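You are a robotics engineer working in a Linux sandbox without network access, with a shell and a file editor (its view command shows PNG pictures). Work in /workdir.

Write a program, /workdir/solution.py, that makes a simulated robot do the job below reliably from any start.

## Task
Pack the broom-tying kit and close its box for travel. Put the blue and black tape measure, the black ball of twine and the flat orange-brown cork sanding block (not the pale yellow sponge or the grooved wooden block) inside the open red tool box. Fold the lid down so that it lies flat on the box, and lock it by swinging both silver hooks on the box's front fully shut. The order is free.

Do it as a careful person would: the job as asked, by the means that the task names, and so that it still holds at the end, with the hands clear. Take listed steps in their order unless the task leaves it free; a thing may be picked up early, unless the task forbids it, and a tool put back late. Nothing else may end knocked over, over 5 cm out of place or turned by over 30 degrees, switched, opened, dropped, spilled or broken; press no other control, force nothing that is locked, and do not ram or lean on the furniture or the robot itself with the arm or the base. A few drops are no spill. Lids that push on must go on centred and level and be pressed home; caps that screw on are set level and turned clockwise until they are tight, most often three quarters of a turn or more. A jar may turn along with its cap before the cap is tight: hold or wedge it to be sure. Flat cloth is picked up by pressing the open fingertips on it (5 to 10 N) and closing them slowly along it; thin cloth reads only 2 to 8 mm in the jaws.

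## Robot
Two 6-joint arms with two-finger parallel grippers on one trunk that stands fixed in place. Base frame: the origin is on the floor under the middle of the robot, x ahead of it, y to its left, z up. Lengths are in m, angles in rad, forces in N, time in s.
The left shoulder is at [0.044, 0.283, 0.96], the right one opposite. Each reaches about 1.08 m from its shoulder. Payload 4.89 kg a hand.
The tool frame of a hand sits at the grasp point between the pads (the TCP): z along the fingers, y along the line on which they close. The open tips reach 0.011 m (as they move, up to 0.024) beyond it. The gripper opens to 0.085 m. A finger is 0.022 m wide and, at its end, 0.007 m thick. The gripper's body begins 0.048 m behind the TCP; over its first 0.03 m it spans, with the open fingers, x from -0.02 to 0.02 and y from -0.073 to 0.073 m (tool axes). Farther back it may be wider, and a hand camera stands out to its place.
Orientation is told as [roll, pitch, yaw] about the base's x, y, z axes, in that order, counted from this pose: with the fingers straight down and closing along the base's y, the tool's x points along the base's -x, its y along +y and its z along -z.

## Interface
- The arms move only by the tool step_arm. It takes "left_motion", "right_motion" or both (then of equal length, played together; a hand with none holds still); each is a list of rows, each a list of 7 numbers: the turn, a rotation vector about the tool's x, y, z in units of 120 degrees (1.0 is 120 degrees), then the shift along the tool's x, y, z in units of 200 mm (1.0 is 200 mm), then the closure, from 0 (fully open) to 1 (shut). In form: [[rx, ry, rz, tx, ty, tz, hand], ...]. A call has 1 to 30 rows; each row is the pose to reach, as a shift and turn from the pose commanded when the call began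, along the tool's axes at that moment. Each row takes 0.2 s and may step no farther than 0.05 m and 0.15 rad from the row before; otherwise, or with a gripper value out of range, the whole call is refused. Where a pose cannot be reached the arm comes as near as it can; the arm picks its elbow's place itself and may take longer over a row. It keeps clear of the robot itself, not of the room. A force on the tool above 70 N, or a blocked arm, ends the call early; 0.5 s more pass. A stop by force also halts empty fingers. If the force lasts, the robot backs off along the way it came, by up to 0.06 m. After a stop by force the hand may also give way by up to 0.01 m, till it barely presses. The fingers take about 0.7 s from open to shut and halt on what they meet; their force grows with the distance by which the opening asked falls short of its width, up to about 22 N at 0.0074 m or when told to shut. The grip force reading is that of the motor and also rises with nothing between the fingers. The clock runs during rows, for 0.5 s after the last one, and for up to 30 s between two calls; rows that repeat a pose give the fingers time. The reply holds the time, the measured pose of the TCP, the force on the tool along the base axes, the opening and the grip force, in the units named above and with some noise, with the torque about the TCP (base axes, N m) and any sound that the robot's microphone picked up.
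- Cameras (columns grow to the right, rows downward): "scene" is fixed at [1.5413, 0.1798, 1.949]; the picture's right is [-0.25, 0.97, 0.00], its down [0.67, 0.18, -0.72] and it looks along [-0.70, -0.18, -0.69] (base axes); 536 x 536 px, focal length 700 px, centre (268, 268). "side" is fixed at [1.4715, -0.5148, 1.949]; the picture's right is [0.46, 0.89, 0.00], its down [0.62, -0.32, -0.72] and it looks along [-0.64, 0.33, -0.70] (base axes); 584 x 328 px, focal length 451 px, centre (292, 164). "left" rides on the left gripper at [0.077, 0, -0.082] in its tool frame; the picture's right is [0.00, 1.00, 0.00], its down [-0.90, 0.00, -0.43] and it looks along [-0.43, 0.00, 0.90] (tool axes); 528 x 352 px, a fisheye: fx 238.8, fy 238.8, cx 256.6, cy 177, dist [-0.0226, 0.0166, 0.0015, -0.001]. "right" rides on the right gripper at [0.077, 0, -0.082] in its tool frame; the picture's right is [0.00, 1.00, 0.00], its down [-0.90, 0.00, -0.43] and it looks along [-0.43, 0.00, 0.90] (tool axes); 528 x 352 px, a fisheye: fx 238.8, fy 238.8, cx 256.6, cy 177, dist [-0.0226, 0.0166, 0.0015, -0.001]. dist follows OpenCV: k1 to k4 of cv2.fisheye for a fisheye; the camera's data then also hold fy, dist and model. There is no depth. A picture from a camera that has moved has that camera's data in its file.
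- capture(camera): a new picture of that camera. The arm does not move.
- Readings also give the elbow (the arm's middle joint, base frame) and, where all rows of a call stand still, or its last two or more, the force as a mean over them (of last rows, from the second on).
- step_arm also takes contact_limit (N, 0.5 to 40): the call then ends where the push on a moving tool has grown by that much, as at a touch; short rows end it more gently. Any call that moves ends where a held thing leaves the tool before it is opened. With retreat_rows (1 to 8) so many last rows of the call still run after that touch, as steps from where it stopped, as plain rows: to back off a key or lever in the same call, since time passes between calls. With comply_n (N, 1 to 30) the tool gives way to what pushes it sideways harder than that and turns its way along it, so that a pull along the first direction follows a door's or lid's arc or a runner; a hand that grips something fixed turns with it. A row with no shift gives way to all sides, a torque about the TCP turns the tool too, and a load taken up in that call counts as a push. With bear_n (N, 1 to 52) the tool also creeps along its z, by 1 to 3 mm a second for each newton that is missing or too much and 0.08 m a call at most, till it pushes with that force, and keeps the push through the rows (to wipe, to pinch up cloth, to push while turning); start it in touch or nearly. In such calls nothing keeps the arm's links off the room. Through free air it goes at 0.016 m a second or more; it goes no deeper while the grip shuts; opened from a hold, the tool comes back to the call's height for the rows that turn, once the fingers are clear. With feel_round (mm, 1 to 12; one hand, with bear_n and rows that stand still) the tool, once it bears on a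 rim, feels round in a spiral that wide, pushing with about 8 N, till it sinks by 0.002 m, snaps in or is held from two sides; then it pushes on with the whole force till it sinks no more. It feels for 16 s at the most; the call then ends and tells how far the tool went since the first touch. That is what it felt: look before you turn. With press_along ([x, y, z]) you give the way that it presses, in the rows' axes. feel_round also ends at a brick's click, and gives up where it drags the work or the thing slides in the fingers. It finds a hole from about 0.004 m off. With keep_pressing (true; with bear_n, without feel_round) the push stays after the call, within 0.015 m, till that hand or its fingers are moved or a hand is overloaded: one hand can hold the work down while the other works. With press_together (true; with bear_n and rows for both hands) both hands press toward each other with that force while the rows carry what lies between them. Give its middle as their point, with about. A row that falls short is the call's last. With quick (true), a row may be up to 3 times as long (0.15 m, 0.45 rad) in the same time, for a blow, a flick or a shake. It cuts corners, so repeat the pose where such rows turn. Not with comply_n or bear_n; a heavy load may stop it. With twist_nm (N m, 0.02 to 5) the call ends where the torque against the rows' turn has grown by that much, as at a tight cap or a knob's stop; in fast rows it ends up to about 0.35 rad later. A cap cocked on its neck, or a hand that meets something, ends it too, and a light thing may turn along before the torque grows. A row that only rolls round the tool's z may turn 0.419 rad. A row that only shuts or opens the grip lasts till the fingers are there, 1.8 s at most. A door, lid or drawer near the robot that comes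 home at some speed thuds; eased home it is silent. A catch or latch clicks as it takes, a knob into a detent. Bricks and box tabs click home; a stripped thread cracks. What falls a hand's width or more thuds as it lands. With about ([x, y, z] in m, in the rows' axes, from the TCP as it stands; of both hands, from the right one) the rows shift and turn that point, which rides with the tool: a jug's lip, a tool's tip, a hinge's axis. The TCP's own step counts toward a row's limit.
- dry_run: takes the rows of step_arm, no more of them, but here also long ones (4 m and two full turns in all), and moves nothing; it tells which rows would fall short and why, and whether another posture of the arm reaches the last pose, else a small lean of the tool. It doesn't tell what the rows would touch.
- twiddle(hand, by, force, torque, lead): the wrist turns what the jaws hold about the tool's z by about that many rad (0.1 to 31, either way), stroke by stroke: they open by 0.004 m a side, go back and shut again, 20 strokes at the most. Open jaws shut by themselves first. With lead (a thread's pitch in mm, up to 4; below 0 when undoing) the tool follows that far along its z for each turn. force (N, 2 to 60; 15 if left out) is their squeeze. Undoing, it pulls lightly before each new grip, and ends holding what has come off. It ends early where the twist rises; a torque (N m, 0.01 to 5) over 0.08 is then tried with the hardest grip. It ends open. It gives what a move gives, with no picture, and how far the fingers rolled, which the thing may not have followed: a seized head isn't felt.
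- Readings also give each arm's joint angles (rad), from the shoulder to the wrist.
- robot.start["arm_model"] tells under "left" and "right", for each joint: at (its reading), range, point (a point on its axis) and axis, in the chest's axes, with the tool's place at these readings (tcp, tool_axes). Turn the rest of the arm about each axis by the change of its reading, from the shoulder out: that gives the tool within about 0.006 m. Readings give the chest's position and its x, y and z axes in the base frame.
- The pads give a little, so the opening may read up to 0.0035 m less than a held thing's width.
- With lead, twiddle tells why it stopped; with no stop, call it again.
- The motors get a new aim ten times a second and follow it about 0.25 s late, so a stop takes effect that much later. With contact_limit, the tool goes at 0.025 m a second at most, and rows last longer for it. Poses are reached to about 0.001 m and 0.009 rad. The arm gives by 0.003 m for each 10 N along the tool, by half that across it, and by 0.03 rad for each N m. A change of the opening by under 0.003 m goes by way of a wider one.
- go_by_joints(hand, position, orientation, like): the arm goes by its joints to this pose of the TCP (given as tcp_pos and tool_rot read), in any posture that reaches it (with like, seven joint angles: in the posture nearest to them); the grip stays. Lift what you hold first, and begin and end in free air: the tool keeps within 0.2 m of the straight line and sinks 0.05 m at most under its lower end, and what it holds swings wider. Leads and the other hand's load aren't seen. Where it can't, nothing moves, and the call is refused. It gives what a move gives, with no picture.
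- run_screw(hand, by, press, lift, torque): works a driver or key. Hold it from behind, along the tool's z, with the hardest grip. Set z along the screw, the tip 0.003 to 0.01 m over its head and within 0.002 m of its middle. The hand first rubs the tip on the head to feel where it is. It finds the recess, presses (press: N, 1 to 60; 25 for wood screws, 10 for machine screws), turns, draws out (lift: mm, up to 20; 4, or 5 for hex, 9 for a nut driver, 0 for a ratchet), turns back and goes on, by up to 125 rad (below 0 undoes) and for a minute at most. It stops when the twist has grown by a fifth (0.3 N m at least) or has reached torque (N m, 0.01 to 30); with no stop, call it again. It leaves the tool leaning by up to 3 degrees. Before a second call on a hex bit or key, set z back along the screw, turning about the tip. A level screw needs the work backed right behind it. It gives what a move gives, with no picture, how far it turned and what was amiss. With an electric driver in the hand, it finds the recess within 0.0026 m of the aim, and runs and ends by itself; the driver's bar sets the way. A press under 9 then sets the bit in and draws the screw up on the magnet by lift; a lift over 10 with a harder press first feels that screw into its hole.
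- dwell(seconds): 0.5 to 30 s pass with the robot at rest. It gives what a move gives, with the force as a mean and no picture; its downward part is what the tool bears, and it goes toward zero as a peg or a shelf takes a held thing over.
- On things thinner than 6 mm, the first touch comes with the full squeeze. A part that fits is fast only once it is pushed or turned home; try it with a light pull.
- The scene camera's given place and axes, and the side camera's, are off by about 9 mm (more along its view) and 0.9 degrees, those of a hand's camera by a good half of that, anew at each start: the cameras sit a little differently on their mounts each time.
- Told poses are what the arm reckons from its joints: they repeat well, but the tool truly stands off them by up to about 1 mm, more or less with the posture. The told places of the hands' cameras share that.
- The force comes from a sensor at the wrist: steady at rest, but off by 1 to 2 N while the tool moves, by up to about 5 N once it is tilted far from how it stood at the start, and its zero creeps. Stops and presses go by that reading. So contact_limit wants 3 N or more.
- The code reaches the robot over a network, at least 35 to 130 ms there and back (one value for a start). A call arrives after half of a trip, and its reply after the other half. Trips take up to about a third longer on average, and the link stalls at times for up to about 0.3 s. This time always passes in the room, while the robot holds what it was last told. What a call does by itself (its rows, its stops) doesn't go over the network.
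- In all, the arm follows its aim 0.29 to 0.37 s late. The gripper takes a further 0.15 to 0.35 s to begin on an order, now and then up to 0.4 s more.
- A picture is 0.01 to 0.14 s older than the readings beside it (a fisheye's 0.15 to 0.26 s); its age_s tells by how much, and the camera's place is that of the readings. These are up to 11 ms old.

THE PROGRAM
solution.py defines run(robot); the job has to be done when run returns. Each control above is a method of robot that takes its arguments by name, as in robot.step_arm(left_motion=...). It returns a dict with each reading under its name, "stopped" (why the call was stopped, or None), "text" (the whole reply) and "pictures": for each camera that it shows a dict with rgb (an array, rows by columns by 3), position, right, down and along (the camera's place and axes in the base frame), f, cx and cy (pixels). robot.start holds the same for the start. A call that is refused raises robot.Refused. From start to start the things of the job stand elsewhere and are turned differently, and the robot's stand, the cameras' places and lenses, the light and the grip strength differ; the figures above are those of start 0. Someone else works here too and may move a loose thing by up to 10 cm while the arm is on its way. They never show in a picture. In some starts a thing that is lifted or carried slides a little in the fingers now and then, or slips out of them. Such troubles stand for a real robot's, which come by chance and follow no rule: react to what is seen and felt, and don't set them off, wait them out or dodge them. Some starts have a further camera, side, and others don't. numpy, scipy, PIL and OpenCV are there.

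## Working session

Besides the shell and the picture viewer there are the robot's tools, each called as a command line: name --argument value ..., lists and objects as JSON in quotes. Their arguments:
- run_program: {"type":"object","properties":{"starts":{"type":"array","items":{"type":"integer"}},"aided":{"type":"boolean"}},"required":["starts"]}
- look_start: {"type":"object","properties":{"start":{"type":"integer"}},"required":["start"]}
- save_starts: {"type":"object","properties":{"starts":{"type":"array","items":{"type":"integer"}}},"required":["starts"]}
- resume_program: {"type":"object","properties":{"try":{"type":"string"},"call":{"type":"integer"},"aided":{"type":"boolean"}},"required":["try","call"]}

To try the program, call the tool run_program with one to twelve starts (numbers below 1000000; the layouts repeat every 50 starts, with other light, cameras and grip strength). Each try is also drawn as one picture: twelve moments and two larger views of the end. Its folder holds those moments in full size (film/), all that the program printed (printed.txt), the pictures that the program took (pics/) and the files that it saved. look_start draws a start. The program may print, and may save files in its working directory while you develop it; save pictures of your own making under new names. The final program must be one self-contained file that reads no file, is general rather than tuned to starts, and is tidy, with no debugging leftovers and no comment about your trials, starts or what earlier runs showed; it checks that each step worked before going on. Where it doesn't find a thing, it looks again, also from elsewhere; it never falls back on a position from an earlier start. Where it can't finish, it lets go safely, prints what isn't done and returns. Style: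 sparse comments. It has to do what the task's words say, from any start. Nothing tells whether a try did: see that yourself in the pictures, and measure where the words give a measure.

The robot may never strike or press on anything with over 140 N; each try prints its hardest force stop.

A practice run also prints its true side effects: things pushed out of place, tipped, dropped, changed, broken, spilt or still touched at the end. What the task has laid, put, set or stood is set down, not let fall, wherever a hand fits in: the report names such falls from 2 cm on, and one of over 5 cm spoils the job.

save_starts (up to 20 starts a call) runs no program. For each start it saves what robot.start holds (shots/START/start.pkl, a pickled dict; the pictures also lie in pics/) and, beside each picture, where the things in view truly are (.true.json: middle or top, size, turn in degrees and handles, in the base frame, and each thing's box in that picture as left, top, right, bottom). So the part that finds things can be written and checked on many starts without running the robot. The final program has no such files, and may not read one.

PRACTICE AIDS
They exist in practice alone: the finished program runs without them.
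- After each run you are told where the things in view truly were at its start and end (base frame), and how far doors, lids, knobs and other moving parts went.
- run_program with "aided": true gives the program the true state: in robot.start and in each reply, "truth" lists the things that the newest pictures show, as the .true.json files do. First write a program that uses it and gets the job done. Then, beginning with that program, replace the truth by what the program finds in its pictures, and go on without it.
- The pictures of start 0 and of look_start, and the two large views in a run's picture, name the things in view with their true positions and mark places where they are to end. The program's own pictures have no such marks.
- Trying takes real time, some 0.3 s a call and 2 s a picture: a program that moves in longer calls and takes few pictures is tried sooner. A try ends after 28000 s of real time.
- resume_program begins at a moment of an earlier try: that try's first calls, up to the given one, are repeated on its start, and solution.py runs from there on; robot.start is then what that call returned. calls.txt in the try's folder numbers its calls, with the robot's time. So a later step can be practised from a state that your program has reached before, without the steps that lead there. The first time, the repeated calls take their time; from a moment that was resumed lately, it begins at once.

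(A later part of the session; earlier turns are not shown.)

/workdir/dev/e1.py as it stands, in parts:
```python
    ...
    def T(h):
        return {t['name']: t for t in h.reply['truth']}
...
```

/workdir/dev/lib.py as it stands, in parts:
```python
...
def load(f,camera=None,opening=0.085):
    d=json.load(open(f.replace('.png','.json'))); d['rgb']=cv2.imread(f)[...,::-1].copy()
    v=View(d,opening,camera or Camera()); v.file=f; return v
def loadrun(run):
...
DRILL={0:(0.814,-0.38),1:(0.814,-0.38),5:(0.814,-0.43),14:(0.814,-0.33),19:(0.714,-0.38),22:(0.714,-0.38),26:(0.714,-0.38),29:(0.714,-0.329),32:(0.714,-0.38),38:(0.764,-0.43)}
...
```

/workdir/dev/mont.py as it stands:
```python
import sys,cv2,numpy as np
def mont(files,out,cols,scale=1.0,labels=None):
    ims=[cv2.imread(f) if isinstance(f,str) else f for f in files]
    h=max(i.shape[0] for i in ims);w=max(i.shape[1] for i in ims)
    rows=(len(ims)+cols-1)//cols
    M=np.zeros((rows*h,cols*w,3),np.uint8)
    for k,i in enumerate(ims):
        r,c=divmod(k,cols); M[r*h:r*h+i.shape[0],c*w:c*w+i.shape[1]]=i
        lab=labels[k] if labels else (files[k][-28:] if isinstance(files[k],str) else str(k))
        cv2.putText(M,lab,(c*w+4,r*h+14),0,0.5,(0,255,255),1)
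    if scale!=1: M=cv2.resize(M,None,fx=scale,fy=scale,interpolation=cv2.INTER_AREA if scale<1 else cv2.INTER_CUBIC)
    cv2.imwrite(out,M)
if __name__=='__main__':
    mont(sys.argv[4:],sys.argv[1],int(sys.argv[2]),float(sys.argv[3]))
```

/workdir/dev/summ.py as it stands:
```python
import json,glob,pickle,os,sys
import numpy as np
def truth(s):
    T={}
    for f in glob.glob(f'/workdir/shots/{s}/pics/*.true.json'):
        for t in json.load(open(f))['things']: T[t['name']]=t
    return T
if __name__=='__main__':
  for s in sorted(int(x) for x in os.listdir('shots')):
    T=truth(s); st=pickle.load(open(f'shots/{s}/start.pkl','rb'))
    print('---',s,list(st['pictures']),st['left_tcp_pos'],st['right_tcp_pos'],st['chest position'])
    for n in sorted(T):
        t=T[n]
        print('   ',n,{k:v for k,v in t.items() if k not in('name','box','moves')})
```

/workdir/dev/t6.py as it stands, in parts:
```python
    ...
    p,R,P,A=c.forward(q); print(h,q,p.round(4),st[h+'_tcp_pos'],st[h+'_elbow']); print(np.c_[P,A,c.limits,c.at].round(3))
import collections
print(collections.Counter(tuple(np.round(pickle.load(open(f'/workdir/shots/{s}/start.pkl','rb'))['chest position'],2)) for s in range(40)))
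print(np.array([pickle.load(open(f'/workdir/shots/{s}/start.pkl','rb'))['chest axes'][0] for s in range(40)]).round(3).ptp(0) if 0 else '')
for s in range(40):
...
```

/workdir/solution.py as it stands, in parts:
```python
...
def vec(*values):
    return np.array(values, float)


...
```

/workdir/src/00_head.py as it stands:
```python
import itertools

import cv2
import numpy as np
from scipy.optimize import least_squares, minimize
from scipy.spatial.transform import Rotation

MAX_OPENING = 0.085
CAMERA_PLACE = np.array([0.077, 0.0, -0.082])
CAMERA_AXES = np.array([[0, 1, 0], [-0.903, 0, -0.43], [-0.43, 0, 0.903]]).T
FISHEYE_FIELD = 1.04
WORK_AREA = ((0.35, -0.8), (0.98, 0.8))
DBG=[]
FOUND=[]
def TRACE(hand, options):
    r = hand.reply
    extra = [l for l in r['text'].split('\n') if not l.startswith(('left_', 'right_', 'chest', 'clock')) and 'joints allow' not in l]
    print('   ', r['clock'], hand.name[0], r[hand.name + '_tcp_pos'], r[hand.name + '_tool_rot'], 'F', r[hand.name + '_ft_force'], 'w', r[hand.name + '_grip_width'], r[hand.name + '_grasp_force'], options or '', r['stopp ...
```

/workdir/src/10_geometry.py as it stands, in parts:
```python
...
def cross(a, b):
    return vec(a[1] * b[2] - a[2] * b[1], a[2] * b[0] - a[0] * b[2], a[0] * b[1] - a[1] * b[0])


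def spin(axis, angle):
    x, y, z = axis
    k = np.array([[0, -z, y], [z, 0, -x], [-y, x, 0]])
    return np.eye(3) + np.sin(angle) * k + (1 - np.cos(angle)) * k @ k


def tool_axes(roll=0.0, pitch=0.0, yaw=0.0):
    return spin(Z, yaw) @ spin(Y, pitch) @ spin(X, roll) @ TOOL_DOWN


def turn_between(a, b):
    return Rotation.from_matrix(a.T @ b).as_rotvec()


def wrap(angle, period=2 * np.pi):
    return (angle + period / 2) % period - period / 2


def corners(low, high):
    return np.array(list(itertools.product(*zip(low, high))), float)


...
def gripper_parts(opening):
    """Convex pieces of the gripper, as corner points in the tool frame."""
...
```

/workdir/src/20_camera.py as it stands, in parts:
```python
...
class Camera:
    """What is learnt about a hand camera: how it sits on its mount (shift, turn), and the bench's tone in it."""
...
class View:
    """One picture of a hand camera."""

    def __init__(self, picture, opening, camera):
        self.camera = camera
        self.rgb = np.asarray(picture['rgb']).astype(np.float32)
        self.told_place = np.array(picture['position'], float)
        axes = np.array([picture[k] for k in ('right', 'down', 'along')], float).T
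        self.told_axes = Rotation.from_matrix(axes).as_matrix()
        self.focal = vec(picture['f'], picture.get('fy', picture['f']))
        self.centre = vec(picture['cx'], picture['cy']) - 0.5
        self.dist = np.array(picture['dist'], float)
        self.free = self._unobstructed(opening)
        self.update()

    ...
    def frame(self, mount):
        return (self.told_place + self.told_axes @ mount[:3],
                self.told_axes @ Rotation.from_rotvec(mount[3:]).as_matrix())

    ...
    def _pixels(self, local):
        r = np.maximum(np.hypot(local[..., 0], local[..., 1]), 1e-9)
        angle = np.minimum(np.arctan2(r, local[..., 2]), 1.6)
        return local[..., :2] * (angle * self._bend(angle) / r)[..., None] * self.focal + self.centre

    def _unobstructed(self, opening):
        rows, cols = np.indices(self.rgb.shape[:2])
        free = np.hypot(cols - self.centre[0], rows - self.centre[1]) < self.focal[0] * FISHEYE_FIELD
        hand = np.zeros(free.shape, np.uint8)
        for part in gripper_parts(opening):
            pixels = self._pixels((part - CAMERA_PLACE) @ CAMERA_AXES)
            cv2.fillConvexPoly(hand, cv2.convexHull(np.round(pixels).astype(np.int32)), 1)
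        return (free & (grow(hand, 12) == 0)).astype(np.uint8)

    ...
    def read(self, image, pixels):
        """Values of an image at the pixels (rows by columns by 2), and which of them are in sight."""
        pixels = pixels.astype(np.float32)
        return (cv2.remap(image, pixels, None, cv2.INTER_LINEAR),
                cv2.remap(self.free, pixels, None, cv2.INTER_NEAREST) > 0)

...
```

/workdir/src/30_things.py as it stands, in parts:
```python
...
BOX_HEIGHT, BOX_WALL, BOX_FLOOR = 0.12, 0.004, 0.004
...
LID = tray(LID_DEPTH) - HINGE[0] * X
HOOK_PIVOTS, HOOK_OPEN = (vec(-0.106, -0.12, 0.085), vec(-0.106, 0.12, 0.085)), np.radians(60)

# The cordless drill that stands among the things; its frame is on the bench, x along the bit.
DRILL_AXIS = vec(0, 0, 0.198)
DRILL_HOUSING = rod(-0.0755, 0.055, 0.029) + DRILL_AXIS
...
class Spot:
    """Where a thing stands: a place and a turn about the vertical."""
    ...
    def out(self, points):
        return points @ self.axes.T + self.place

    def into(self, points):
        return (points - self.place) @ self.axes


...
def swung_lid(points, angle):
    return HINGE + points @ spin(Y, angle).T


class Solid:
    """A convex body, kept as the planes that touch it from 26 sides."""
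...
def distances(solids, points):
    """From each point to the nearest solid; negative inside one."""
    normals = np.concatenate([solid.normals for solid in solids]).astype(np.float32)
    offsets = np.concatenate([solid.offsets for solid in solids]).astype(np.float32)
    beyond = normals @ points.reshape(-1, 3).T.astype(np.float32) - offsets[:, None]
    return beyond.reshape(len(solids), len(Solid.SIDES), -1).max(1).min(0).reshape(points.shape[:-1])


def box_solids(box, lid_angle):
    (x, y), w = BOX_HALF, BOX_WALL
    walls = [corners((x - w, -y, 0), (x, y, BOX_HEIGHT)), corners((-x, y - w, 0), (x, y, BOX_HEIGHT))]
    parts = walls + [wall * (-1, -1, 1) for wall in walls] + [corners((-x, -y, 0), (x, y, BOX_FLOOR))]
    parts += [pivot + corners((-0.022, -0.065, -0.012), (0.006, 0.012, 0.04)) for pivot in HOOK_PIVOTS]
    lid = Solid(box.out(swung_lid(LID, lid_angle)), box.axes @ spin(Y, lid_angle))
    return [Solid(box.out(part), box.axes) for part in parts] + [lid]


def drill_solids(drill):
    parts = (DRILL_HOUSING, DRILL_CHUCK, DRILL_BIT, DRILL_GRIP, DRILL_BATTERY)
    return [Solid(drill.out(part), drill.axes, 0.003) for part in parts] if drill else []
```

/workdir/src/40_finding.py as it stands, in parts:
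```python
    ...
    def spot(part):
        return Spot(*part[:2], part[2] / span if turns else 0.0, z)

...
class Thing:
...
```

```bash
cd /workdir; cat > src/50_arm.py <<'EOF'
# ---------------------------------------------------------------- arms

class Chain:
    """Kinematics of one arm, from the robot's own arm model."""
    JOINTS = [0, 1, 3, 4, 5, 6]
    RAISED = vec(0, -0.1, 1.35, 1.45, np.pi / 2, 0)

    def __init__(self, model, chest):
        self.at, limits, self.points, self.axes = (
            np.array(model[key], float)[self.JOINTS] for key in ('at', 'range', 'point', 'axis'))
        self.low = np.maximum(limits[:, 0] + 0.1, (-9, -9, 0.3, -9, 0.3, -9))
        self.high = np.minimum(limits[:, 1] - 0.1, (9, 9, 9, 9, np.pi - 0.3, 9))
        self.points += chest
        self.axes /= np.linalg.norm(self.axes, axis=1, keepdims=True)
        self.tcp = np.array(model['tcp']) + chest
        self.tool = Rotation.from_matrix(np.array(model['tool_axes']).T).as_matrix()

    def forward(self, q):
        """The tool's pose, and a point on each joint's axis with that axis."""
        turn, shift, points, axes = np.eye(3), np.zeros(3), [], []
        for point, axis, angle in zip(self.points, self.axes, q - self.at):
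            points.append(turn @ point + shift)
            axes.append(turn @ axis)
            turn = turn @ spin(axis, angle)
            shift = points[-1] - turn @ point
        return (turn @ self.tcp + shift, turn @ self.tool), np.array(points), np.array(axes)

    def inverse(self, pose, q=None):
        """Joint angles that reach the pose with some play at every joint, or None."""
        if np.linalg.norm(pose[0] - WRIST_BEHIND * pose[1][:, 2] - self.points[0]) > 0.92:
            return None
        q = vec(0, 0.3, 1.5, 1.3, np.pi / 2, 0) if q is None else q
        for _ in range(20):
            (place, tool), points, axes = self.forward(q)
            error = np.r_[pose[0] - place, 0.3 * tool @ turn_between(tool, pose[1])]
            if np.abs(error).max() < 3e-4:
                return q if self.low[5] < q[5] < self.high[5] else None
            jacobian = np.vstack([np.cross(axes, place - points).T, 0.3 * axes.T])
            change = jacobian.T @ np.linalg.solve(jacobian @ jacobian.T + 1e-4 * np.eye(6), error)
            q = q + change / max(1, np.abs(change[:5]).max() / 0.5)
            q = np.r_[np.clip(q, self.low, self.high)[:5], wrap(q[5])]
        return None

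    def follow(self, way):
        """Joint angles for each of the poses, if the arm can go through them without a flip."""
        joints = []
        for pose in way:
            q = self.inverse(pose, joints[-1] if joints else None)
            if q is None or joints and np.abs(q - joints[-1]).max() > 1.5:
                return None
            joints.append(q)
        return joints

    def raised(self, q, share):
        """The posture q, drawn up and in by that share."""
        return q + share * (self.RAISED - q) * (0, 1, 1, 1, 1, 0)

    def links(self, q):
        """The tool's pose, and the arm's bends from the elbow to the wrist."""
        pose, points, _ = self.forward(q)
        return pose, np.array([*points[2:5], pose[0] - WRIST_BEHIND * pose[1][:, 2]])


def interpolate(start, way, step, turn):
    poses = []
    for (p0, r0), (p1, r1) in zip([start] + way, way):
        swing = turn_between(r0, r1)
        n = max(1, int(np.ceil(max(np.linalg.norm(p1 - p0) / step, np.linalg.norm(swing) / turn))))
        poses += [(p0 + (p1 - p0) * k / n, r0 @ Rotation.from_rotvec(swing * k / n).as_matrix())
                  for k in range(1, n + 1)]
    return poses


class Hand:
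    def __init__(self, robot, name):
        self.robot, self.name, self.reply = robot, name, robot.start
        self.chain = Chain(robot.start['arm_model'][name], np.array(robot.start['chest position']))
        self.camera = Camera()
        self.closure = float(np.clip(1 - self.opening / MAX_OPENING, 0, 1))
        self.load = None

    def reading(self, key):
        return np.array(self.reply[f'{self.name}_{key}'], float)

    @property
    def pose(self):
        return self.reading('tcp_pos'), tool_axes(*self.reading('tool_rot'))

    @property
    def joints(self):
        return self.reading('joint angles')[Chain.JOINTS]

    @property
    def opening(self):
        return float(self.reading('grip_width'))

    def play(self, poses, **options):
        """Runs through the poses, one a row. False if the arm was stopped or fell short."""
        place, axes = self.pose
        for i in range(0, len(poses), 24):
            part = poses[i:i + 24]
            rows = [np.r_[turn_between(axes, r) / np.radians(120), (p - place) @ axes / 0.2, self.closure].tolist()
                    for p, r in part]
            self.reply = self.robot.step_arm(**{self.name + '_motion': rows}, **options)
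            TRACE(self, options)
            if self.reply['stopped'] or 'out of reach' in self.reply['text']:
                return False
            place, axes = part[-1]
        return True

    def move(self, way, step=0.035, turn=0.12, **options):
        poses = interpolate(self.pose, list(way), step, turn)
        return self.play(poses + poses[-1:], **options)

    def set_opening(self, width):
        self.closure = float(np.clip(1 - width / MAX_OPENING, 0, 1))
        self.play([self.pose] * 4)

    def look(self):
        picture = self.robot.capture(camera=self.name)['pictures'][self.name]
        return View(picture, self.camera, gripper_parts(self.opening) + ([] if self.load is None else [self.load]))
EOF
python3 - <<'EOF'
p='/workdir/src/20_camera.py'; s=open(p).read()
s=s.replace('''"""One picture of a hand camera."""

    def __init__(self, picture, opening, camera):''','''"""One picture of a hand camera. `in_front` lists the bodies that ride with the tool and hide a part of it."""

    def __init__(self, picture, camera, in_front):''').replace("self._unobstructed(opening)","self._unobstructed(in_front)").replace("def _unobstructed(self, opening)","def _unobstructed(self, bodies)").replace('''for part in gripper_parts(opening):
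            pixels = self._pixels((part -''','''for body in bodies:
            pixels = self._pixels((body -''')
open(p,'w').write(s)
p='/workdir/dev/lib.py'; s=open(p).read()
s=s.replace("View(d,opening,camera or Camera())","View(d,camera or Camera(),gripper_parts(opening))")
open(p,'w').write(s)
p='/workdir/src/00_head.py'; s=open(p).read()
s=s.replace("import itertools\n","import functools\nimport itertools\n").replace("MAX_OPENING = 0.085\n","MAX_OPENING = 0.085\nWRIST_BEHIND = 0.242\n")
open(p,'w').write(s)
p='/workdir/src/30_things.py'; s=open(p).read()
s=s.replace("parts = walls + [wall * (-1, -1, 1) for wall in walls] + [corners((-x, -y, 0), (x, y, BOX_FLOOR))]","parts = walls + [wall * (-1, -1, 1) for wall in walls]")
s=s.replace('''    parts += [pivot + corners((-0.022, -0.065, -0.012), (0.006, 0.012, 0.04)) for pivot in HOOK_PIVOTS]
    lid = Solid(box.out(swung_lid(LID, lid_angle)), box.axes @ spin(Y, lid_angle))
    return [Solid(box.out(part), box.axes) for part in parts] + [lid]''','''    swing = spin(X, HOOK_OPEN)
    hooks = [Solid(box.out(pivot + part @ swing.T), box.axes @ swing) for pivot in HOOK_PIVOTS for part in HOOK]
    lid = Solid(box.out(swung_lid(LID, lid_angle)), box.axes @ spin(Y, lid_angle))
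    return [Solid(box.out(part), box.axes) for part in parts] + hooks + [lid]''')
s=s.replace('''np.radians(60)

# The cordless''','''np.radians(60)
HOOK = (corners((-0.006, -0.0125, -0.011), (0.006, 0.011, 0.066)), corners((-0.022, -0.0125, 0.044), (0, -0.008, 0.062)))

# The cordless''')
open(p,'w').write(s)
EOF
cat > src/60_planning.py <<'EOF'
# ---------------------------------------------------------------- planning

def scatter(points, spacing):
    """Points all over the convex body that the given ones span."""
    every = np.vstack([points, np.linspace(points[:, None], points[None], 9).reshape(-1, 3)])
    first = np.unique(np.round(every / spacing), axis=0, return_index=True)[1]
    return np.vstack([points, every[first[first >= len(points)]]])


@functools.lru_cache(None)
def hand_spheres(millimetres):
    """The hand at that opening as spheres in the tool frame, each (x, y, z, radius)."""
    points = np.vstack([scatter(part, 0.014) for part in gripper_parts(millimetres / 1000)])
    wrist = [(0, 0, -z, 0.045) for z in np.arange(0.125, WRIST_BEHIND, 0.025)]
    wrist += [(0.03 * np.cos(a), 0.03 * np.sin(a), -0.094, 0.013) for a in np.arange(12) * np.pi / 6]
    camera = [(0.081, 0, -0.096, 0.023), (0.058, 0, -0.11, 0.018), (-0.04, 0, -0.092, 0.02), (-0.04, 0, -0.11, 0.02)]
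    return np.vstack([np.c_[points, np.zeros(len(points))], wrist, camera])


def body_of(opening, load=None):
    spheres = hand_spheres(round(opening * 1000))
    if load is None:
        return spheres
    points = scatter(load, 0.016)
    return np.vstack([spheres, np.c_[points, np.zeros(len(points))]])


def clearance(solids, body, pose):
    return (distances(solids, body[:, :3] @ pose[1].T + pose[0]) - body[:, 3]).min()


def lowest(body, pose):
    return pose[0][2] + (body[:, :3] @ pose[1][2] - body[:, 3]).min()


def arm_clearance(solids, hand, q):
    bends = hand.chain.links(q)[1]
    return distances(solids, np.linspace(bends[:-1], bends[1:], 8)).min() - 0.065


def arm_solids(hand):
    (place, axes), bends = hand.chain.links(hand.joints)
    return ([Solid(bends[i:i + 2], radius=0.09) for i in range(3)]
            + [Solid(np.array([bends[3], place]), axes, 0.1)])


def shifted(pose, shift):
    return pose[0] + shift, pose[1]


def find_route(hand, goal, body, solids, floor):
    """Poses that take the hand to the joint angles `goal`, rising on the way as little as is safe."""
    def room(q):
        pose = hand.chain.forward(q)[0]
        return min(clearance(solids, body, pose), lowest(body, pose) - floor, arm_clearance(solids, hand, q))

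    start = hand.joints
    near_ends = min(room(start), 0.02) - 0.003, min(room(goal), 0.02) - 0.003
    for up, down in sorted(itertools.product((0, 0.15, 0.35, 0.6, 1), repeat=2), key=sum):
        stops = [start, hand.chain.raised(start, up), hand.chain.raised(goal, down), goal]
        joints = [q for a, b in zip(stops, stops[1:])
                  for q in np.linspace(a, b, 1 + int(np.ceil((np.abs(b - a) * (1, 1, 1, 0.6, 0.6, 0.3)).max() / 0.03))))[1:]]
        margins = np.interp(np.arange(len(joints)), [0, 4], [near_ends[0], 0.02])
        margins = np.minimum(margins, np.interp(np.arange(len(joints))[::-1], [0, 4], [near_ends[1], 0.02]))
        if all(room(q) > margin for q, margin in zip(joints, margins)):
            return [hand.chain.forward(q)[0] for q in joints]
    return None


def way_out(hand, pose, direction, body, solids):
    """A straight way from a tight pose out into free air: its far end, the joints there and the least room on it."""
    room = 1.0
    for distance in np.arange(0, 0.26, 0.02):
        end = shifted(pose, distance * direction)
        here = clearance(solids, body, end)
        room = min(room, here)
        if room < 0:
            return None
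        if here > 0.025 and distance * direction[2] > 0.085:
            joints = hand.chain.follow([pose, end])
            if joints is None or min(arm_clearance(solids, hand, q) for q in joints) < 0.015:
                return None
            return end, joints[1], room
    return None


def tightness(room):
    return 0.02 / (np.clip(room, 0, 0.025) + 0.004) - 0.69


def grasps(thing):
    """Poses from which the thing can be gripped, as (awkwardness, pose, its width there, opening for the approach)."""
    form = thing.form
    for rank, (turn, height) in enumerate(form.grips):
        width, length = (np.ptp(form.points @ spin(Z, turn + a)[:, 0]) for a in (0, np.pi / 2))
        reach = 0 if form.round else 0.3 * (length - 0.03)
        for side, tilt, slide, spare in itertools.product((-1, 1), np.radians([0, 12, -12, 25, -25, 40, -40]),
                                                          {0, reach, -reach}, (0.024, 0.012)):
            yaw = thing.spot.yaw + turn + side * np.pi / 2
            place = thing.spot.place + spin(Z, yaw) @ vec(slide, 0, height)
            opening = min(width + spare, MAX_OPENING)
            if spare > 0.02 or opening < MAX_OPENING - 0.004:
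                cost = 1.5 * tilt ** 2 + 20 * abs(slide) + 0.5 * (spare < 0.02) + 0.6 * rank * (not form.round)
                yield cost, (place, tool_axes(0, tilt, yaw)), width, opening


Pick = collections.namedtuple('Pick', 'cost hand thing pose width opening hover joints room')
Place = collections.namedtuple('Place', 'cost pose hover joints room')


def picks(hand, thing, solids, most):
    """The best ways for this hand to come down on the thing."""
    options = []
    for cost, pose, width, opening in grasps(thing):
        body = body_of(opening)
        pose = shifted(pose, Z * max(0, thing.spot.place[2] + 0.005 - lowest(body_of(width), pose)))
        room = clearance(solids, body, pose)
        if room > 0 and clearance([thing.solid], body, pose) > 0.001:
            options.append((cost + tightness(room), cost, pose, width, opening))
    found = []
    for least, cost, pose, width, opening in sorted(options, key=lambda option: option[0]):
        if len(found) >= most and least > found[most - 1].cost:
            break
        body = body_of(opening)
        for direction in (-pose[1][:, 2], Z):
            way = way_out(hand, pose, direction, body, solids)
            if way:
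                hover, joints, room = way
                total = cost + tightness(room) + 0.06 * abs(joints[5] - hand.joints[5])
                found.append(Pick(total, hand, thing, pose, width, opening, hover, joints, room))
                break
        found.sort(key=lambda pick: pick.cost)
    return found[:most]


def held_points(pick):
    return (pick.thing.points - pick.pose[0]) @ pick.pose[1]


def plan_place(pick, box, solids, left_to_pack):
    """Where and how to set the gripped thing down in the box, standing as it stood."""
    hand, load = pick.hand, held_points(pick)
    fingers = body_of(min(pick.width + 0.014, MAX_OPENING))
    body = body_of(min(pick.width + 0.014, MAX_OPENING), load)
    cargo = body[len(fingers):]
    heading = np.arctan2(*pick.pose[1][1::-1, 1])
    options = []
    for turn in box.yaw - heading + np.arange(16) * np.pi / 8:
        axes = spin(Z, turn) @ pick.pose[1]
        offset = spin(Z, turn) @ (pick.pose[0] - pick.thing.spot.place)
        for x, y in itertools.product(np.arange(-0.045, 0.05, 0.015), np.arange(-0.14, 0.15, 0.02)):
            pose = box.out(vec(x, y, BOX_FLOOR)) + offset, axes
            if not hand.chain.within_reach(shifted(pose, 0.15 * Z)):
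                continue
            # What is packed first goes to the side that the next things' arm reaches least well.
            edge = box.into(load @ axes.T + pose[0])[:, 1].min()
            cost = 6 * left_to_pack * (0.07 - min(edge, 0.07)) + 0.05 * abs(wrap(turn))
            room = min(clearance(solids, cargo, pose) - 0.004, 1)
            if room > 0.002:
                room = min(room, clearance(solids, fingers, pose))
                if room > 0:
                    options.append((cost + tightness(room), cost, pose))
    best = None
    for least, cost, pose in sorted(options, key=lambda option: option[0])[:150]:
        if best and least > best.cost:
            break
        way = way_out(hand, pose, Z, body, solids + [box_mouth(box)])
        if way:
            pass
    return best
EOF
```

```text
(no output)
```

```bash
cd /workdir; python3 - <<'EOF'
p='/workdir/src/60_planning.py'; s=open(p).read()
s=s[:s.index('def plan_place')]+'''def plan_place(pick, box, solids, left_to_pack):
    """Where and how to set the gripped thing down in the box, standing as it stood."""
    hand, load = pick.hand, held_points(pick)
    fingers, cargo = body_of(min(pick.width + 0.014, MAX_OPENING)), spheres_of(load)
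    heading = np.arctan2(pick.pose[1][1, 1], pick.pose[1][0, 1])
    options = []
    for turn in box.yaw - heading + np.arange(16) * np.pi / 8:
        axes, offset = spin(Z, turn) @ pick.pose[1], spin(Z, turn) @ (pick.pose[0] - pick.thing.spot.place)
        for x, y in itertools.product(np.arange(-0.045, 0.05, 0.015), np.arange(-0.14, 0.15, 0.02)):
            pose = box.out(vec(x, y, BOX_FLOOR)) + offset, axes
            if hand.chain.within_reach(shifted(pose, OVER_RIM)):
                room = clearance(solids, cargo, pose) - 0.004
                room = min(room, clearance(solids, fingers, pose)) if room > 0.002 else 0
                if room > 0.002:
                    # Room is kept free on the side where the other things come from.
                    edge = box.into(load @ axes.T + pose[0])[:, 1].min()
                    crowding = 4 * left_to_pack * max(0.06 - edge, 0)
                    options.append((tightness(room) + crowding + 0.3 * abs(y) + abs(x), pose, room))
    best = None
    for cost, pose, room in sorted(options, key=lambda option: option[0]):
        if best and cost > best.cost:
            break
        joints = hand.chain.follow([pose, shifted(pose, OVER_RIM)])
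        if joints and min(arm_clearance(solids, hand, q) for q in joints) > 0.015:
            cost += 0.08 * abs(joints[1][5] - pick.joints[5])
            if best is None or cost < best.cost:
                best = Place(cost, pose, shifted(pose, OVER_RIM), joints[1], room)
    return best


def plan_transfer(hands, thing, box, solids, left_to_pack):
    """The best pair of a pick and a place, or None."""
    options = sorted((pick for hand in hands for pick in picks(hand, thing, solids)), key=lambda pick: pick.cost)
    best, best_cost, tried = None, np.inf, set()
    for pick in options:
        kind = pick.hand.name, round(pick.width, 2), round(pick.pose[1][2, 0], 1)
        if pick.cost + 0.2 > best_cost:
            break
        if kind not in tried:
            tried.add(kind)
            place = plan_place(pick, box, solids, left_to_pack)
            if place and pick.cost + place.cost < best_cost:
                best, best_cost = (pick, place), pick.cost + place.cost
    return best
'''
s=s.replace('''def body_of(opening, load=None):
    spheres = hand_spheres(round(opening * 1000))
    if load is None:
        return spheres
    points = scatter(load, 0.016)
    return np.vstack([spheres, np.c_[points, np.zeros(len(points))]])
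''','''def body_of(opening, load=None):
    spheres = hand_spheres(round(opening * 1000))
    return spheres if load is None else np.vstack([spheres, spheres_of(load)])
''')
s=s.replace('''def scatter(points, spacing):
    """Points all over the convex body that the given ones span."""
    every = np.vstack([points, np.linspace(points[:, None], points[None], 9).reshape(-1, 3)])
    first = np.unique(np.round(every / spacing), axis=0, return_index=True)[1]
    return np.vstack([points, every[first[first >= len(points)]]])
''','''def spheres_of(points):
    """Spheres (x, y, z, radius) of no size all over the surface that the points span."""
    ends = points[ConvexHull(points).simplices]
    every = np.vstack([points, np.linspace(ends, np.roll(ends, 1, axis=1), 9).reshape(-1, 3)])
    first = np.unique(np.round(every / 0.014), axis=0, return_index=True)[1]
    kept = every[np.union1d(first, np.arange(len(points)))]
    return np.c_[kept, np.zeros(len(kept))]
''')
s=s.replace('''    """The hand at that opening as spheres in the tool frame, each (x, y, z, radius)."""
    points = np.vstack([scatter(part, 0.014) for part in gripper_parts(millimetres / 1000)])
''','''    """The hand at that opening, in the tool frame."""
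    gripper = [spheres_of(part) for part in gripper_parts(millimetres / 1000)]
''').replace("np.vstack([np.c_[points, np.zeros(len(points))], wrist, camera])","np.vstack([*gripper, wrist, camera])")
a=s.index('def picks('); b=s.index('def held_points')
s=s[:a]+'''def picks(hand, thing, solids):
    """The good ways for this hand to come down on the thing."""
    options = []
    for cost, pose, width, opening in grasps(thing):
        body = body_of(opening)
        pose = shifted(pose, Z * max(0, thing.spot.place[2] + 0.005 - lowest(body_of(width), pose)))
        if hand.chain.within_reach(pose) and clearance([thing.solid], body, pose) > 0.001:
            room = clearance(solids, body, pose)
            if room > 0:
                options.append((cost + tightness(room), cost, pose, width, opening))
    found = []
    for least, cost, pose, width, opening in sorted(options, key=lambda option: option[0]):
        if found and least > min(pick.cost for pick in found) + 1.5:
            break
        way = way_out(hand, pose, -pose[1][:, 2], body_of(opening), solids)
        way = way or way_out(hand, pose, Z, body_of(opening), solids)
        if way:
            hover, joints, room = way
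            cost += tightness(room) + 0.06 * abs(joints[5] - hand.joints[5])
            found.append(Pick(cost, hand, thing, pose, width, opening, hover, joints, room))
    return found


'''+s[b:]
s=s.replace("# ---------------------------------------------------------------- planning\n","# ---------------------------------------------------------------- planning\n\nOVER_RIM = (BOX_HEIGHT + 0.03) * Z\n\n")
open(p,'w').write(s)
p='/workdir/src/50_arm.py'; s=open(p).read()
s=s.replace('''    def inverse(self, pose, q=None):
        """Joint angles that reach the pose with some play at every joint, or None."""
        if np.linalg.norm(pose[0] - WRIST_BEHIND * pose[1][:, 2] - self.points[0]) > 0.92:
''','''    def within_reach(self, pose):
        return np.linalg.norm(pose[0] - WRIST_BEHIND * pose[1][:, 2] - self.points[0]) < 0.915

    def inverse(self, pose, q=None):
        """Joint angles that reach the pose with some play at every joint, or None."""
        if not self.within_reach(pose):
''')
open(p,'w').write(s)
p='/workdir/src/00_head.py'; s=open(p).read()
s=s.replace("import functools\n","import collections\nimport functools\n").replace("from scipy.spatial.transform","from scipy.spatial import ConvexHull\nfrom scipy.spatial.transform")
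open(p,'w').write(s)
EOF
cat > dev/t7.py <<'EOF'
from lib import *
class FakeRobot:
    def __init__(s,st): s.start=st
def layout(s):
    st=pickle.load(open(f'/workdir/shots/{s}/start.pkl','rb')); T=truth(s); tb=T['tool box']
    box=Spot(tb['centre'][0]-0.002,tb['centre'][1],np.radians(tb['yaw']+90),0.86)
    bx,by=round((tb['centre'][0]-0.002)*20)/20,round(tb['centre'][1]*20)/20
    drill=Spot(*DRILL.get(s,(bx+0.064,by-0.53)),np.radians(82),0.86)
    things={n:Thing(n,FORMS[n][0],Spot(*T[n]['centre'][:2],np.radians(T[n]['yaw']),0.86)) for n in FORMS}
    return [Hand(FakeRobot(st),h) for h in('left','right')],box,drill,things
def sim(hands,box,drill,things,order=None):
    out=[];left=list(order or things)
    while left:
        n=left.pop(0); solids=box_solids(box,LID_OPEN)+drill_solids(drill)+[t.solid for k,t in things.items() if k!=n]
        pl=plan_transfer(hands,things[n],box,solids,len(left))
        if pl is None: out.append(f'{n[:4]} FAIL({sum(len(picks(h,things[n],solids)) for h in hands)})'); continue
        pk,pc=pl; turn=pc.pose[1]@pk.pose[1].T; pl_=pc.pose[0]+turn@(things[n].spot.place-pk.pose[0])
        things[n]=Thing(n,things[n].form,Spot(pl_[0],pl_[1],things[n].spot.yaw+np.arctan2(turn[1,0],turn[0,0]),pl_[2]))
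        out.append(f"{n[:4]} {pk.hand.name[0]} w{pk.width*1000:.0f} t{np.degrees(np.arcsin(pk.pose[1][2,0])):.0f} r{min(pk.room*1000,99):.0f}/{pc.room*1000:.0f} @{box.into(pl_)[0]*100:.0f},{box.into(pl_)[1]*100:.0f}")
    return ' | '.join(out)
if __name__=='__main__':
  print(len(body_of(0.085)))
  for s in map(int,sys.argv[1:]):
    t=time.time(); print(s,sim(*layout(s)),round(time.time()-t,1),flush=True)
EOF
cd dev; export OMP_NUM_THREADS=1 OPENBLAS_NUM_THREADS=1; (python3 t7.py $(seq 0 19) > /tmp/a.txt &  python3 t7.py $(seq 20 39) > /tmp/b.txt; wait); cat /tmp/a.txt /tmp/b.txt
```

```text
Traceback (most recent call last):
Traceback (most recent call last):
  File "/workdir/dev/t7.py", line 1, in <module>
    from lib import *
  File "/workdir/dev/lib.py", line 6, in <module>
    for _f in sorted(glob.glob('/workdir/src/[0-8]*.py')): exec(compile(open(_f).read(),_f,'exec'))
                                                                ~~~~~~~^^^^^^^^^^^^^^^^^^^^^^^^^^^
  File "/workdir/dev/t7.py", line 1, in <module>
    from lib import *
  File "/workdir/dev/lib.py", line 6, in <module>
    for _f in sorted(glob.glob('/workdir/src/[0-8]*.py')): exec(compile(open(_f).read(),_f,'exec'))
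                                                                ~~~~~~~^^^^^^^^^^^^^^^^^^^^^^^^^^^
  File "/workdir/src/60_planning.py", line 64
    for q in np.linspace(a, b, 1 + int(np.ceil((np.abs(b - a) * (1, 1, 1, 0.6, 0.6, 0.3)).max() / 0.03))))[1:]]
                                                                                                         ^
SyntaxError: closing parenthesis ')' does not match opening parenthesis '[' on line 63
  File "/workdir/src/60_planning.py", line 64
    for q in np.linspace(a, b, 1 + int(np.ceil((np.abs(b - a) * (1, 1, 1, 0.6, 0.6, 0.3)).max() / 0.03))))[1:]]
                                                                                                         ^
SyntaxError: closing parenthesis ')' does not match opening parenthesis '[' on line 63
```

```bash
cd /workdir; python3 - <<'EOF'
p='/workdir/src/60_planning.py'; s=open(p).read()
a=s.index('def find_route'); b=s.index('def way_out')
s=s[:a]+'''def joint_steps(stops):
    steps = []
    for a, b in zip(stops, stops[1:]):
        count = np.ceil((np.abs(b - a) / (0.04, 0.04, 0.04, 0.06, 0.06, 0.11)).max())
        steps += list(np.linspace(a, b, int(count) + 1)[1:])
    return steps


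def find_route(hand, goal, body, solids, floor):
    """Poses that take the hand to the joint angles `goal`, rising on the way no more than it must."""
    def room(q):
        pose = hand.chain.forward(q)[0]
        return min(clearance(solids, body, pose), lowest(body, pose) - floor, arm_clearance(solids, hand, q))

    start = hand.joints
    first, last = (min(room(q), 0.02) - 0.003 for q in (start, goal))
    for up, down in sorted(itertools.product((0, 0.15, 0.35, 0.6, 1), repeat=2), key=sum):
        steps = joint_steps([start, hand.chain.raised(start, up), hand.chain.raised(goal, down), goal])
        if all(room(q) > min(0.02, first + 0.003 * i, last + 0.003 * (len(steps) - 1 - i)) for i, q in enumerate(steps)):
            return [hand.chain.forward(q)[0] for q in steps]
    return None


'''+s[b:]
open(p,'w').write(s)
EOF
cd dev; export OMP_NUM_THREADS=1 OPENBLAS_NUM_THREADS=1; (python3 t7.py $(seq 0 19) > /tmp/a.txt &  python3 t7.py $(seq 20 39) > /tmp/b.txt; wait); cat /tmp/a.txt /tmp/b.txt
```

```text
351
0 sand FAIL(0) | tape l w31 t-12 r34/31 @0,10 | ball r w73 t0 r99/23 @0,-8 5.1
1 sand l w62 t0 r28/27 @0,10 | tape r w31 t12 r56/25 @0,-2 | ball l w73 t0 r81/19 @0,-12 7.2
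2 sand l w62 t0 r26/27 @0,10 | tape r w31 t0 r49/25 @2,-2 | ball r w73 t0 r99/19 @0,-12 6.5
3 sand l w62 t0 r42/27 @0,10 | tape l w72 t-12 r29/22 @0,0 | ball r w73 t0 r99/23 @0,-8 6.1
4 sand l w62 t-12 r15/27 @0,10 | tape l w31 t-12 r99/25 @0,-2 | ball r w73 t0 r29/19 @0,-12 5.2
5 sand FAIL(0) | tape r w31 t-12 r14/24 @0,4 | ball r w73 t0 r73/23 @0,-8 3.6
6 sand l w62 t12 r40/25 @0,10 | tape l w31 t12 r38/22 @0,-2 | ball l w72 t0 r70/19 @2,-10 8.9
7 sand l w62 t0 r31/27 @0,10 | tape r w31 t0 r40/25 @2,-2 | ball r w73 t0 r99/19 @0,-12 8.0
8 sand l w62 t-25 r26/27 @0,10 | tape l w31 t25 r30/25 @0,-2 | ball r w73 t0 r99/19 @0,-12 4.9
9 sand l w62 t0 r37/27 @0,10 | tape l w31 t-25 r27/25 @0,-2 | ball r w73 t0 r90/19 @0,-12 4.3
10 sand l w62 t0 r23/27 @0,10 | tape r w31 t25 r19/25 @0,-2 | ball l w73 t0 r99/19 @0,-12 6.5
11 sand l w62 t0 r66/27 @0,10 | tape l w31 t0 r49/25 @2,-2 | ball r w72 t12 r85/22 @-2,-10 6.7
12 sand l w62 t12 r12/25 @0,10 | tape r w31 t0 r59/25 @2,-2 | ball r w73 t0 r99/19 @0,-12 8.0
13 sand r w62 t-25 r21/27 @0,10 | tape l w31 t-12 r33/25 @0,-2 | ball r w73 t0 r99/19 @0,-12 6.6
14 sand l w62 t0 r26/27 @0,10 | tape l w31 t-12 r14/24 @3,-2 | ball l w73 t0 r36/22 @0,-10 4.7
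15 sand l w62 t-12 r72/27 @0,10 | tape r w31 t-12 r23/25 @0,-2 | ball r w73 t0 r99/19 @0,-12 6.9
16 sand l w62 t0 r72/27 @0,10 | tape r w31 t-12 r31/25 @0,-2 | ball r w73 t0 r70/19 @0,-12 6.8
17 sand l w62 t12 r89/25 @0,10 | tape l w31 t0 r34/24 @2,-2 | ball r w73 t12 r65/22 @-2,-10 8.0
18 sand l w62 t0 r69/27 @0,10 | tape r w72 t-12 r37/22 @0,0 | ball r w73 t0 r99/23 @0,-8 4.6
19 sand l w62 t0 r25/27 @0,10 | tape FAIL(0) | ball r w73 t12 r30/24 @0,-4 2.9
351
20 sand l w62 t-12 r24/27 @0,10 | tape l w31 t0 r99/25 @0,-2 | ball r w72 t0 r99/19 @0,-12 9.5
21 sand l w62 t40 r2/27 @0,10 | tape r w31 t0 r27/25 @2,-2 | ball r w73 t0 r99/19 @0,-12 6.5
22 sand l w62 t0 r24/27 @0,10 | tape l w31 t0 r99/25 @1,-2 | ball r w73 t0 r32/19 @0,-12 6.7
23 sand r w62 t25 r14/27 @0,10 | tape r w31 t-25 r8/25 @0,-2 | ball r w73 t12 r25/19 @2,-12 4.0
24 sand l w62 t0 r12/27 @0,10 | tape r w72 t-25 r22/22 @0,0 | ball r w73 t0 r18/18 @0,-8 4.6
25 sand l w62 t0 r52/27 @0,10 | tape r w72 t12 r14/23 @0,-2 | ball l w73 t-25 r25/14 @3,-12 2.0
26 sand l w62 t0 r45/27 @0,10 | tape r w31 t-25 r18/25 @0,-2 | ball l w72 t0 r99/19 @0,-12 4.5
27 sand l w62 t12 r79/25 @-0,10 | tape r w31 t-12 r12/24 @3,-2 | ball r w73 t0 r99/19 @0,-12 5.8
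28 sand l w62 t0 r23/27 @0,10 | tape l w31 t-12 r23/25 @0,-2 | ball l w73 t0 r99/19 @0,-12 7.1
29 sand l w62 t0 r93/27 @-0,10 | tape l w31 t-12 r22/24 @3,-2 | ball l w73 t-12 r25/21 @0,-12 7.5
30 sand l w62 t12 r20/27 @0,10 | tape r w72 t-25 r6/22 @0,0 | ball l w72 t0 r97/23 @0,-8 3.5
31 sand l w62 t0 r11/27 @0,10 | tape r w31 t0 r99/25 @0,-2 | ball r w73 t0 r54/19 @0,-12 6.2
32 sand l w62 t0 r59/27 @0,10 | tape FAIL(0) | ball r w73 t0 r99/23 @0,-2 3.3
33 sand l w62 t-12 r24/27 @0,10 | tape l w31 t0 r81/25 @2,-2 | ball r w73 t0 r37/19 @0,-12 7.7
34 sand r w62 t-25 r12/27 @0,10 | tape r w31 t-12 r24/25 @0,-2 | ball r w73 t0 r99/19 @0,-12 3.6
35 sand l w62 t0 r32/27 @0,10 | tape FAIL(0) | ball l w73 t0 r45/23 @0,-2 3.4
36 sand l w62 t0 r73/27 @0,10 | tape r w31 t12 r25/25 @0,-2 | ball r w73 t0 r99/19 @0,-12 5.0
37 sand l w62 t-12 r26/27 @0,10 | tape l w31 t-25 r11/25 @0,-2 | ball l w73 t0 r85/19 @0,-12 6.8
38 sand l w62 t12 r85/25 @-0,10 | tape l w31 t0 r20/24 @2,-2 | ball r w72 t0 r99/19 @0,-12 6.9
39 sand l w62 t-12 r37/27 @0,10 | tape l w31 t-12 r67/25 @0,-2 | ball r w73 t0 r99/19 @0,-12 5.1
```

```bash
cd /workdir; python3 - <<'EOF'
p='/workdir/src/60_planning.py'; s=open(p).read()
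a=s.index('def way_out'); b=s.index('def tightness')
s=s[:a]+'''def way_out(thing, pose, body, solids):
    """Poses that lead from a grasp out into free air, for the open hand as for the lifted thing; and the least room."""
    cargo = spheres_of((thing.points - pose[0]) @ pose[1])
    beside = min(clearance([thing.solid], body, pose), 0.008) - 0.001
    around = min(clearance(solids, cargo, pose), 0.01) - 0.002
    back, closing = -pose[1][:, 2], pose[1][:, 1]
    directions = np.array([back, Z] + [spin(Z, a) @ spin(closing, lean) @ Z
                                       for lean in (0.5, 1.1) for a in np.arange(8) * np.pi / 4])
    way, rooms, heading = [pose], [clearance(solids, body, pose)], back
    while len(way) < 20:
        options = []
        for direction in directions[np.argsort(-directions @ (heading + Z))]:
            ahead = shifted(way[-1], 0.015 * direction)
            room, load_room = clearance(solids, body, ahead), clearance(solids, cargo, ahead)
            if room > 0 and load_room > around and clearance([thing.solid], body, ahead) > beside:
                worth = min(room, 0.025) + 0.3 * min(load_room, 0.025) + 0.005 * direction @ (heading + Z)
                options.append((worth, room, load_room, ahead, direction))
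                if min(room, load_room) > 0.025:
                    break
        if not options:
            break
        _, room, load_room, ahead, heading = max(options, key=lambda option: option[0])
        way.append(ahead)
        rooms.append(room)
        if min(room, load_room) > 0.022 and lowest(body, ahead) > thing.spot.place[2] + max(thing.form.size[2] + 0.025, 0.09):
            return way, min(rooms)
    return None, 0.0


'''+s[b:]
a=s.index("        way = way_out(hand"); b=s.index('def held_points')
s=s[:a]+'''        way, room = way_out(thing, pose, body_of(opening), solids)
        joints = way and hand.chain.follow([way[0], way[len(way) // 2], way[-1]])
        if joints and min(arm_clearance(solids, hand, q) for q in joints) > 0.015:
            cost += tightness(room) + 0.06 * abs(joints[-1][5] - hand.joints[5])
            found.append(Pick(cost, hand, thing, pose, width, opening, way, joints[-1], room))
    return found


'''+s[b:]
s=s.replace("'cost hand thing pose width opening hover joints room'","'cost hand thing pose width opening way_out joints room'")
s=s.replace("np.radians([0, 12, -12, 25, -25, 40, -40])","np.radians(np.arange(-45, 46, 9))")
s=s.replace("if found and least > min(pick.cost for pick in found) + 1.5:","if len(found) >= 30 or found and least > min(pick.cost for pick in found) + 1.5:")
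open(p,'w').write(s)
p='/workdir/dev/t7.py'; s=open(p).read()
s=s.replace("        n=left.pop(0); solids","        left.sort(key=lambda n:min([p.cost for h in hands for p in picks(h,things[n],box_solids(box,LID_OPEN)+drill_solids(drill)+[t.solid for k,t in things.items() if k!=n])],default=99)); n=left.pop(0); solids")
open(p,'w').write(s)
EOF
cd dev; export OMP_NUM_THREADS=1 OPENBLAS_NUM_THREADS=1; (python3 t7.py 0 5 19 21 23 14 > /tmp/a.txt &  python3 t7.py 30 32 35 37 31 25 > /tmp/b.txt; wait); cat /tmp/a.txt /tmp/b.txt
```

```text
351
0 ball r w73 t9 r94/27 @0,-2 | tape l w31 t-9 r33/26 @0,10 | sand FAIL(0) 15.1
5 ball r w73 t9 r45/27 @0,4 | tape r w31 t9 r15/25 @0,-6 | sand FAIL(4) 10.8
19 sand l w62 t0 r25/27 @0,10 | ball r w73 t9 r25/27 @0,-4 | tape FAIL(0) 15.3
21 ball r w73 t-9 r99/21 @2,8 | tape r w31 t0 r27/24 @0,-2 | sand l w62 t27 r1/3 @-3,-12 16.2
23 ball r w73 t9 r27/27 @0,4 | sand r w62 t18 r14/27 @0,-10 | tape r w31 t-27 r9/11 @3,14 20.2
14 ball l w73 t0 r36/23 @0,10 | sand l w62 t0 r28/27 @0,-4 | tape l w31 t-27 r24/5 @0,-14 16.9
351
30 ball l w72 t0 r49/23 @0,10 | sand l w62 t18 r23/27 @0,-4 | tape r w72 t-27 r7/22 @0,-14 36.8
32 ball l w73 t-9 r99/22 @0,10 | sand r w62 t0 r59/22 @0,-2 | tape FAIL(0) 12.1
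35 ball l w73 t0 r45/23 @0,10 | sand l w62 t0 r32/22 @0,-2 | tape FAIL(0) 10.2
37 ball l w73 t0 r85/23 @0,10 | sand r w62 t-9 r25/22 @0,-4 | tape l w31 t-18 r9/9 @3,-14 29.6
31 ball r w73 t-9 r88/20 @0,4 | tape l w31 t-9 r99/15 @0,14 | sand l w62 t0 r18/21 @0,-8 16.3
25 sand l w62 t0 r52/27 @0,10 | ball r w73 t-18 r14/23 @0,-2 | tape l w31 t-9 r22/21 @2,-12 11.9
```

```bash
cd /workdir/dev; cat > t8.py <<'EOF'
from t7 import *
SN='back left front right hk0 tab0 hk1 tab1 lid housing chuck bit grip batt'.split()
def why(solids,body,pose):
    P=body[:,:3]@pose[1].T+pose[0]; D=np.array([distances([s],P)-body[:,3] for s in solids]); i,j=np.unravel_index(D.argmin(),D.shape)
    return f'{D.min()*1000:.0f} {SN[i]} {(body[j]*1000).round()}'
for s,n in ((0,'sanding block'),(19,'tape measure'),(32,'tape measure'),(35,'tape measure')):
    hands,box,drill,things=layout(s); th=things[n]; solids=box_solids(box,LID_OPEN)+drill_solids(drill)
    o=[]
    for cost,pose,width,opening in grasps(th):
        body=body_of(opening); pose=shifted(pose, Z * max(0, th.spot.place[2] + 0.005 - lowest(body_of(width), pose)))
        o.append((clearance(solids,body,pose),pose,width,opening,clearance([th.solid],body,pose)))
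    o.sort(key=lambda x:-x[0]); print('---',s,drill.place)
    for r,pose,w,op,ct in o[:7]:
        way,room=way_out(th,pose,body_of(op),solids); qs=[h.chain.inverse(pose) for h in hands]
        print(f'w{w*1000:.0f} op{op*1000:.0f} z{pose[1][:,2].round(2)} x{pose[1][:,0].round(1)}',why(solids,body_of(op),pose),f'self {ct*1000:.0f}','way',way and len(way),round(room*1000),[None if q is None else round(arm_clearance(solids,h,q)*1000) for h,q in zip(hands,qs)])
EOF
python3 t8.py
```

```text
--- 0 [ 0.814 -0.38   0.86 ]
w62 op85 z[-0.07 -0.45 -0.89] x[-0.1 -0.9  0.5] 16 bit [   0.    0. -175.   45.] self 11 way 8 12 [None, -2]
w62 op74 z[-0.07 -0.45 -0.89] x[-0.1 -0.9  0.5] 16 bit [   0.    0. -175.   45.] self 6 way 9 7 [None, -2]
w62 op85 z[-0.05 -0.31 -0.95] x[-0.1 -0.9  0.3] 14 bit [   0.    0. -150.   45.] self 11 way 8 14 [None, 9]
w62 op74 z[-0.05 -0.31 -0.95] x[-0.1 -0.9  0.3] 14 bit [   0.    0. -150.   45.] self 6 way 9 11 [None, 9]
w62 op85 z[-0.09 -0.58 -0.81] x[ 0.1  0.8 -0.6] 13 lid [   0.    0. -225.   45.] self 11 way 10 12 [None, -12]
w62 op74 z[-0.09 -0.58 -0.81] x[ 0.1  0.8 -0.6] 13 lid [   0.    0. -225.   45.] self 6 way 10 12 [None, -12]
w62 op85 z[-0.09 -0.58 -0.81] x[-0.1 -0.8  0.6] 13 lid [   0.    0. -225.   45.] self 11 way 9 10 [None, -12]
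--- 19 [ 0.714 -0.38   0.86 ]
w72 op85 z[-0.69  0.16 -0.71] x[-0.7  0.2  0.7] 8 back [ 8. 56.  1.  0.] self 6 way 8 8 [None, None]
w72 op85 z[-0.69  0.16 -0.71] x[ 0.7 -0.2 -0.7] 8 back [ -8. -56.   1.   0.] self 6 way 8 8 [None, None]
w72 op85 z[-0.69  0.16 -0.71] x[-0.7  0.2  0.7] 8 back [ 8. 56.  1.  0.] self 6 way 8 8 [None, None]
w72 op85 z[-0.69  0.16 -0.71] x[ 0.7 -0.2 -0.7] 8 back [ -8. -56.   1.   0.] self 6 way 8 8 [None, None]
w72 op85 z[-0.69  0.16 -0.71] x[-0.7  0.2  0.7] 8 back [ 8. 56.  1.  0.] self 6 way 8 8 [None, None]
w72 op85 z[-0.69  0.16 -0.71] x[ 0.7 -0.2 -0.7] 8 back [ -8. -56.   1.   0.] self 6 way 8 8 [None, None]
w72 op85 z[-0.57  0.13 -0.81] x[-0.8  0.2  0.6] 8 back [ 8. 56.  1.  0.] self 6 way 9 8 [None, -15]
--- 32 [ 0.714 -0.38   0.86 ]
w72 op85 z[-0.03  0.15 -0.99] x[-0.2  1.   0.2] 1 right [ 81.   0. -96.  23.] self 6 way 7 1 [14, 7]
w72 op85 z[-0.03  0.15 -0.99] x[-0.2  1.   0.2] 1 right [ 81.   0. -96.  23.] self 6 way 8 1 [14, 7]
w72 op85 z[-0.03  0.15 -0.99] x[-0.2  1.   0.2] 1 right [ 81.   0. -96.  23.] self 6 way 7 1 [14, 7]
w31 op43 z[ 0.69  0.15 -0.71] x[0.7 0.1 0.7] -1 right [-14. -49. -19.   0.] self 4 way None 0 [-38, None]
w31 op43 z[ 0.69  0.15 -0.71] x[-0.7 -0.1 -0.7] -1 right [ 10.  49. -35.   0.] self 4 way None 0 [-38, 37]
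w31 op43 z[ 0.3   0.06 -0.95] x[0.9 0.2 0.3] -1 right [-14. -49. -19.   0.] self 6 way None 0 [46, None]
w31 op43 z[ 0.  0. -1.] x[-1.  -0.2  0. ] -2 right [ 14.  44. -49.   0.] self 4 way None 0 [7, 7]
--- 35 [ 0.714 -0.38   0.86 ]
w72 op85 z[-0.02  0.15 -0.99] x[ 0.1 -1.  -0.2] 10 right [-40.   0. -92.  20.] self 6 way 8 10 [11, 11]
w72 op85 z[-0.02  0.15 -0.99] x[ 0.1 -1.  -0.2] 10 right [-40.   0. -92.  20.] self 7 way 8 10 [11, 11]
w72 op85 z[-0.02  0.15 -0.99] x[ 0.1 -1.  -0.2] 10 right [-40.   0. -92.  20.] self 6 way 8 10 [12, 12]
w31 op43 z[-0.31 -0.04 -0.95] x[-0.9 -0.1  0.3] -1 right [-14.  56. -37.   0.] self 6 way None 0 [-21, -20]
w31 op43 z[ 0.  0. -1.] x[-1.  -0.1  0. ] -1 right [-14.  52. -35.   0.] self 4 way None 0 [28, 23]
w31 op55 z[-0.15 -0.02 -0.99] x[ 1.   0.1 -0.2] -1 right [-14. -58. -19.   0.] self 11 way None 0 [-2, None]
w31 op55 z[-0.15 -0.02 -0.99] x[-1.  -0.1  0.2] -1 right [ 14.  58. -19.   0.] self 12 way None 0 [-2, -2]
```

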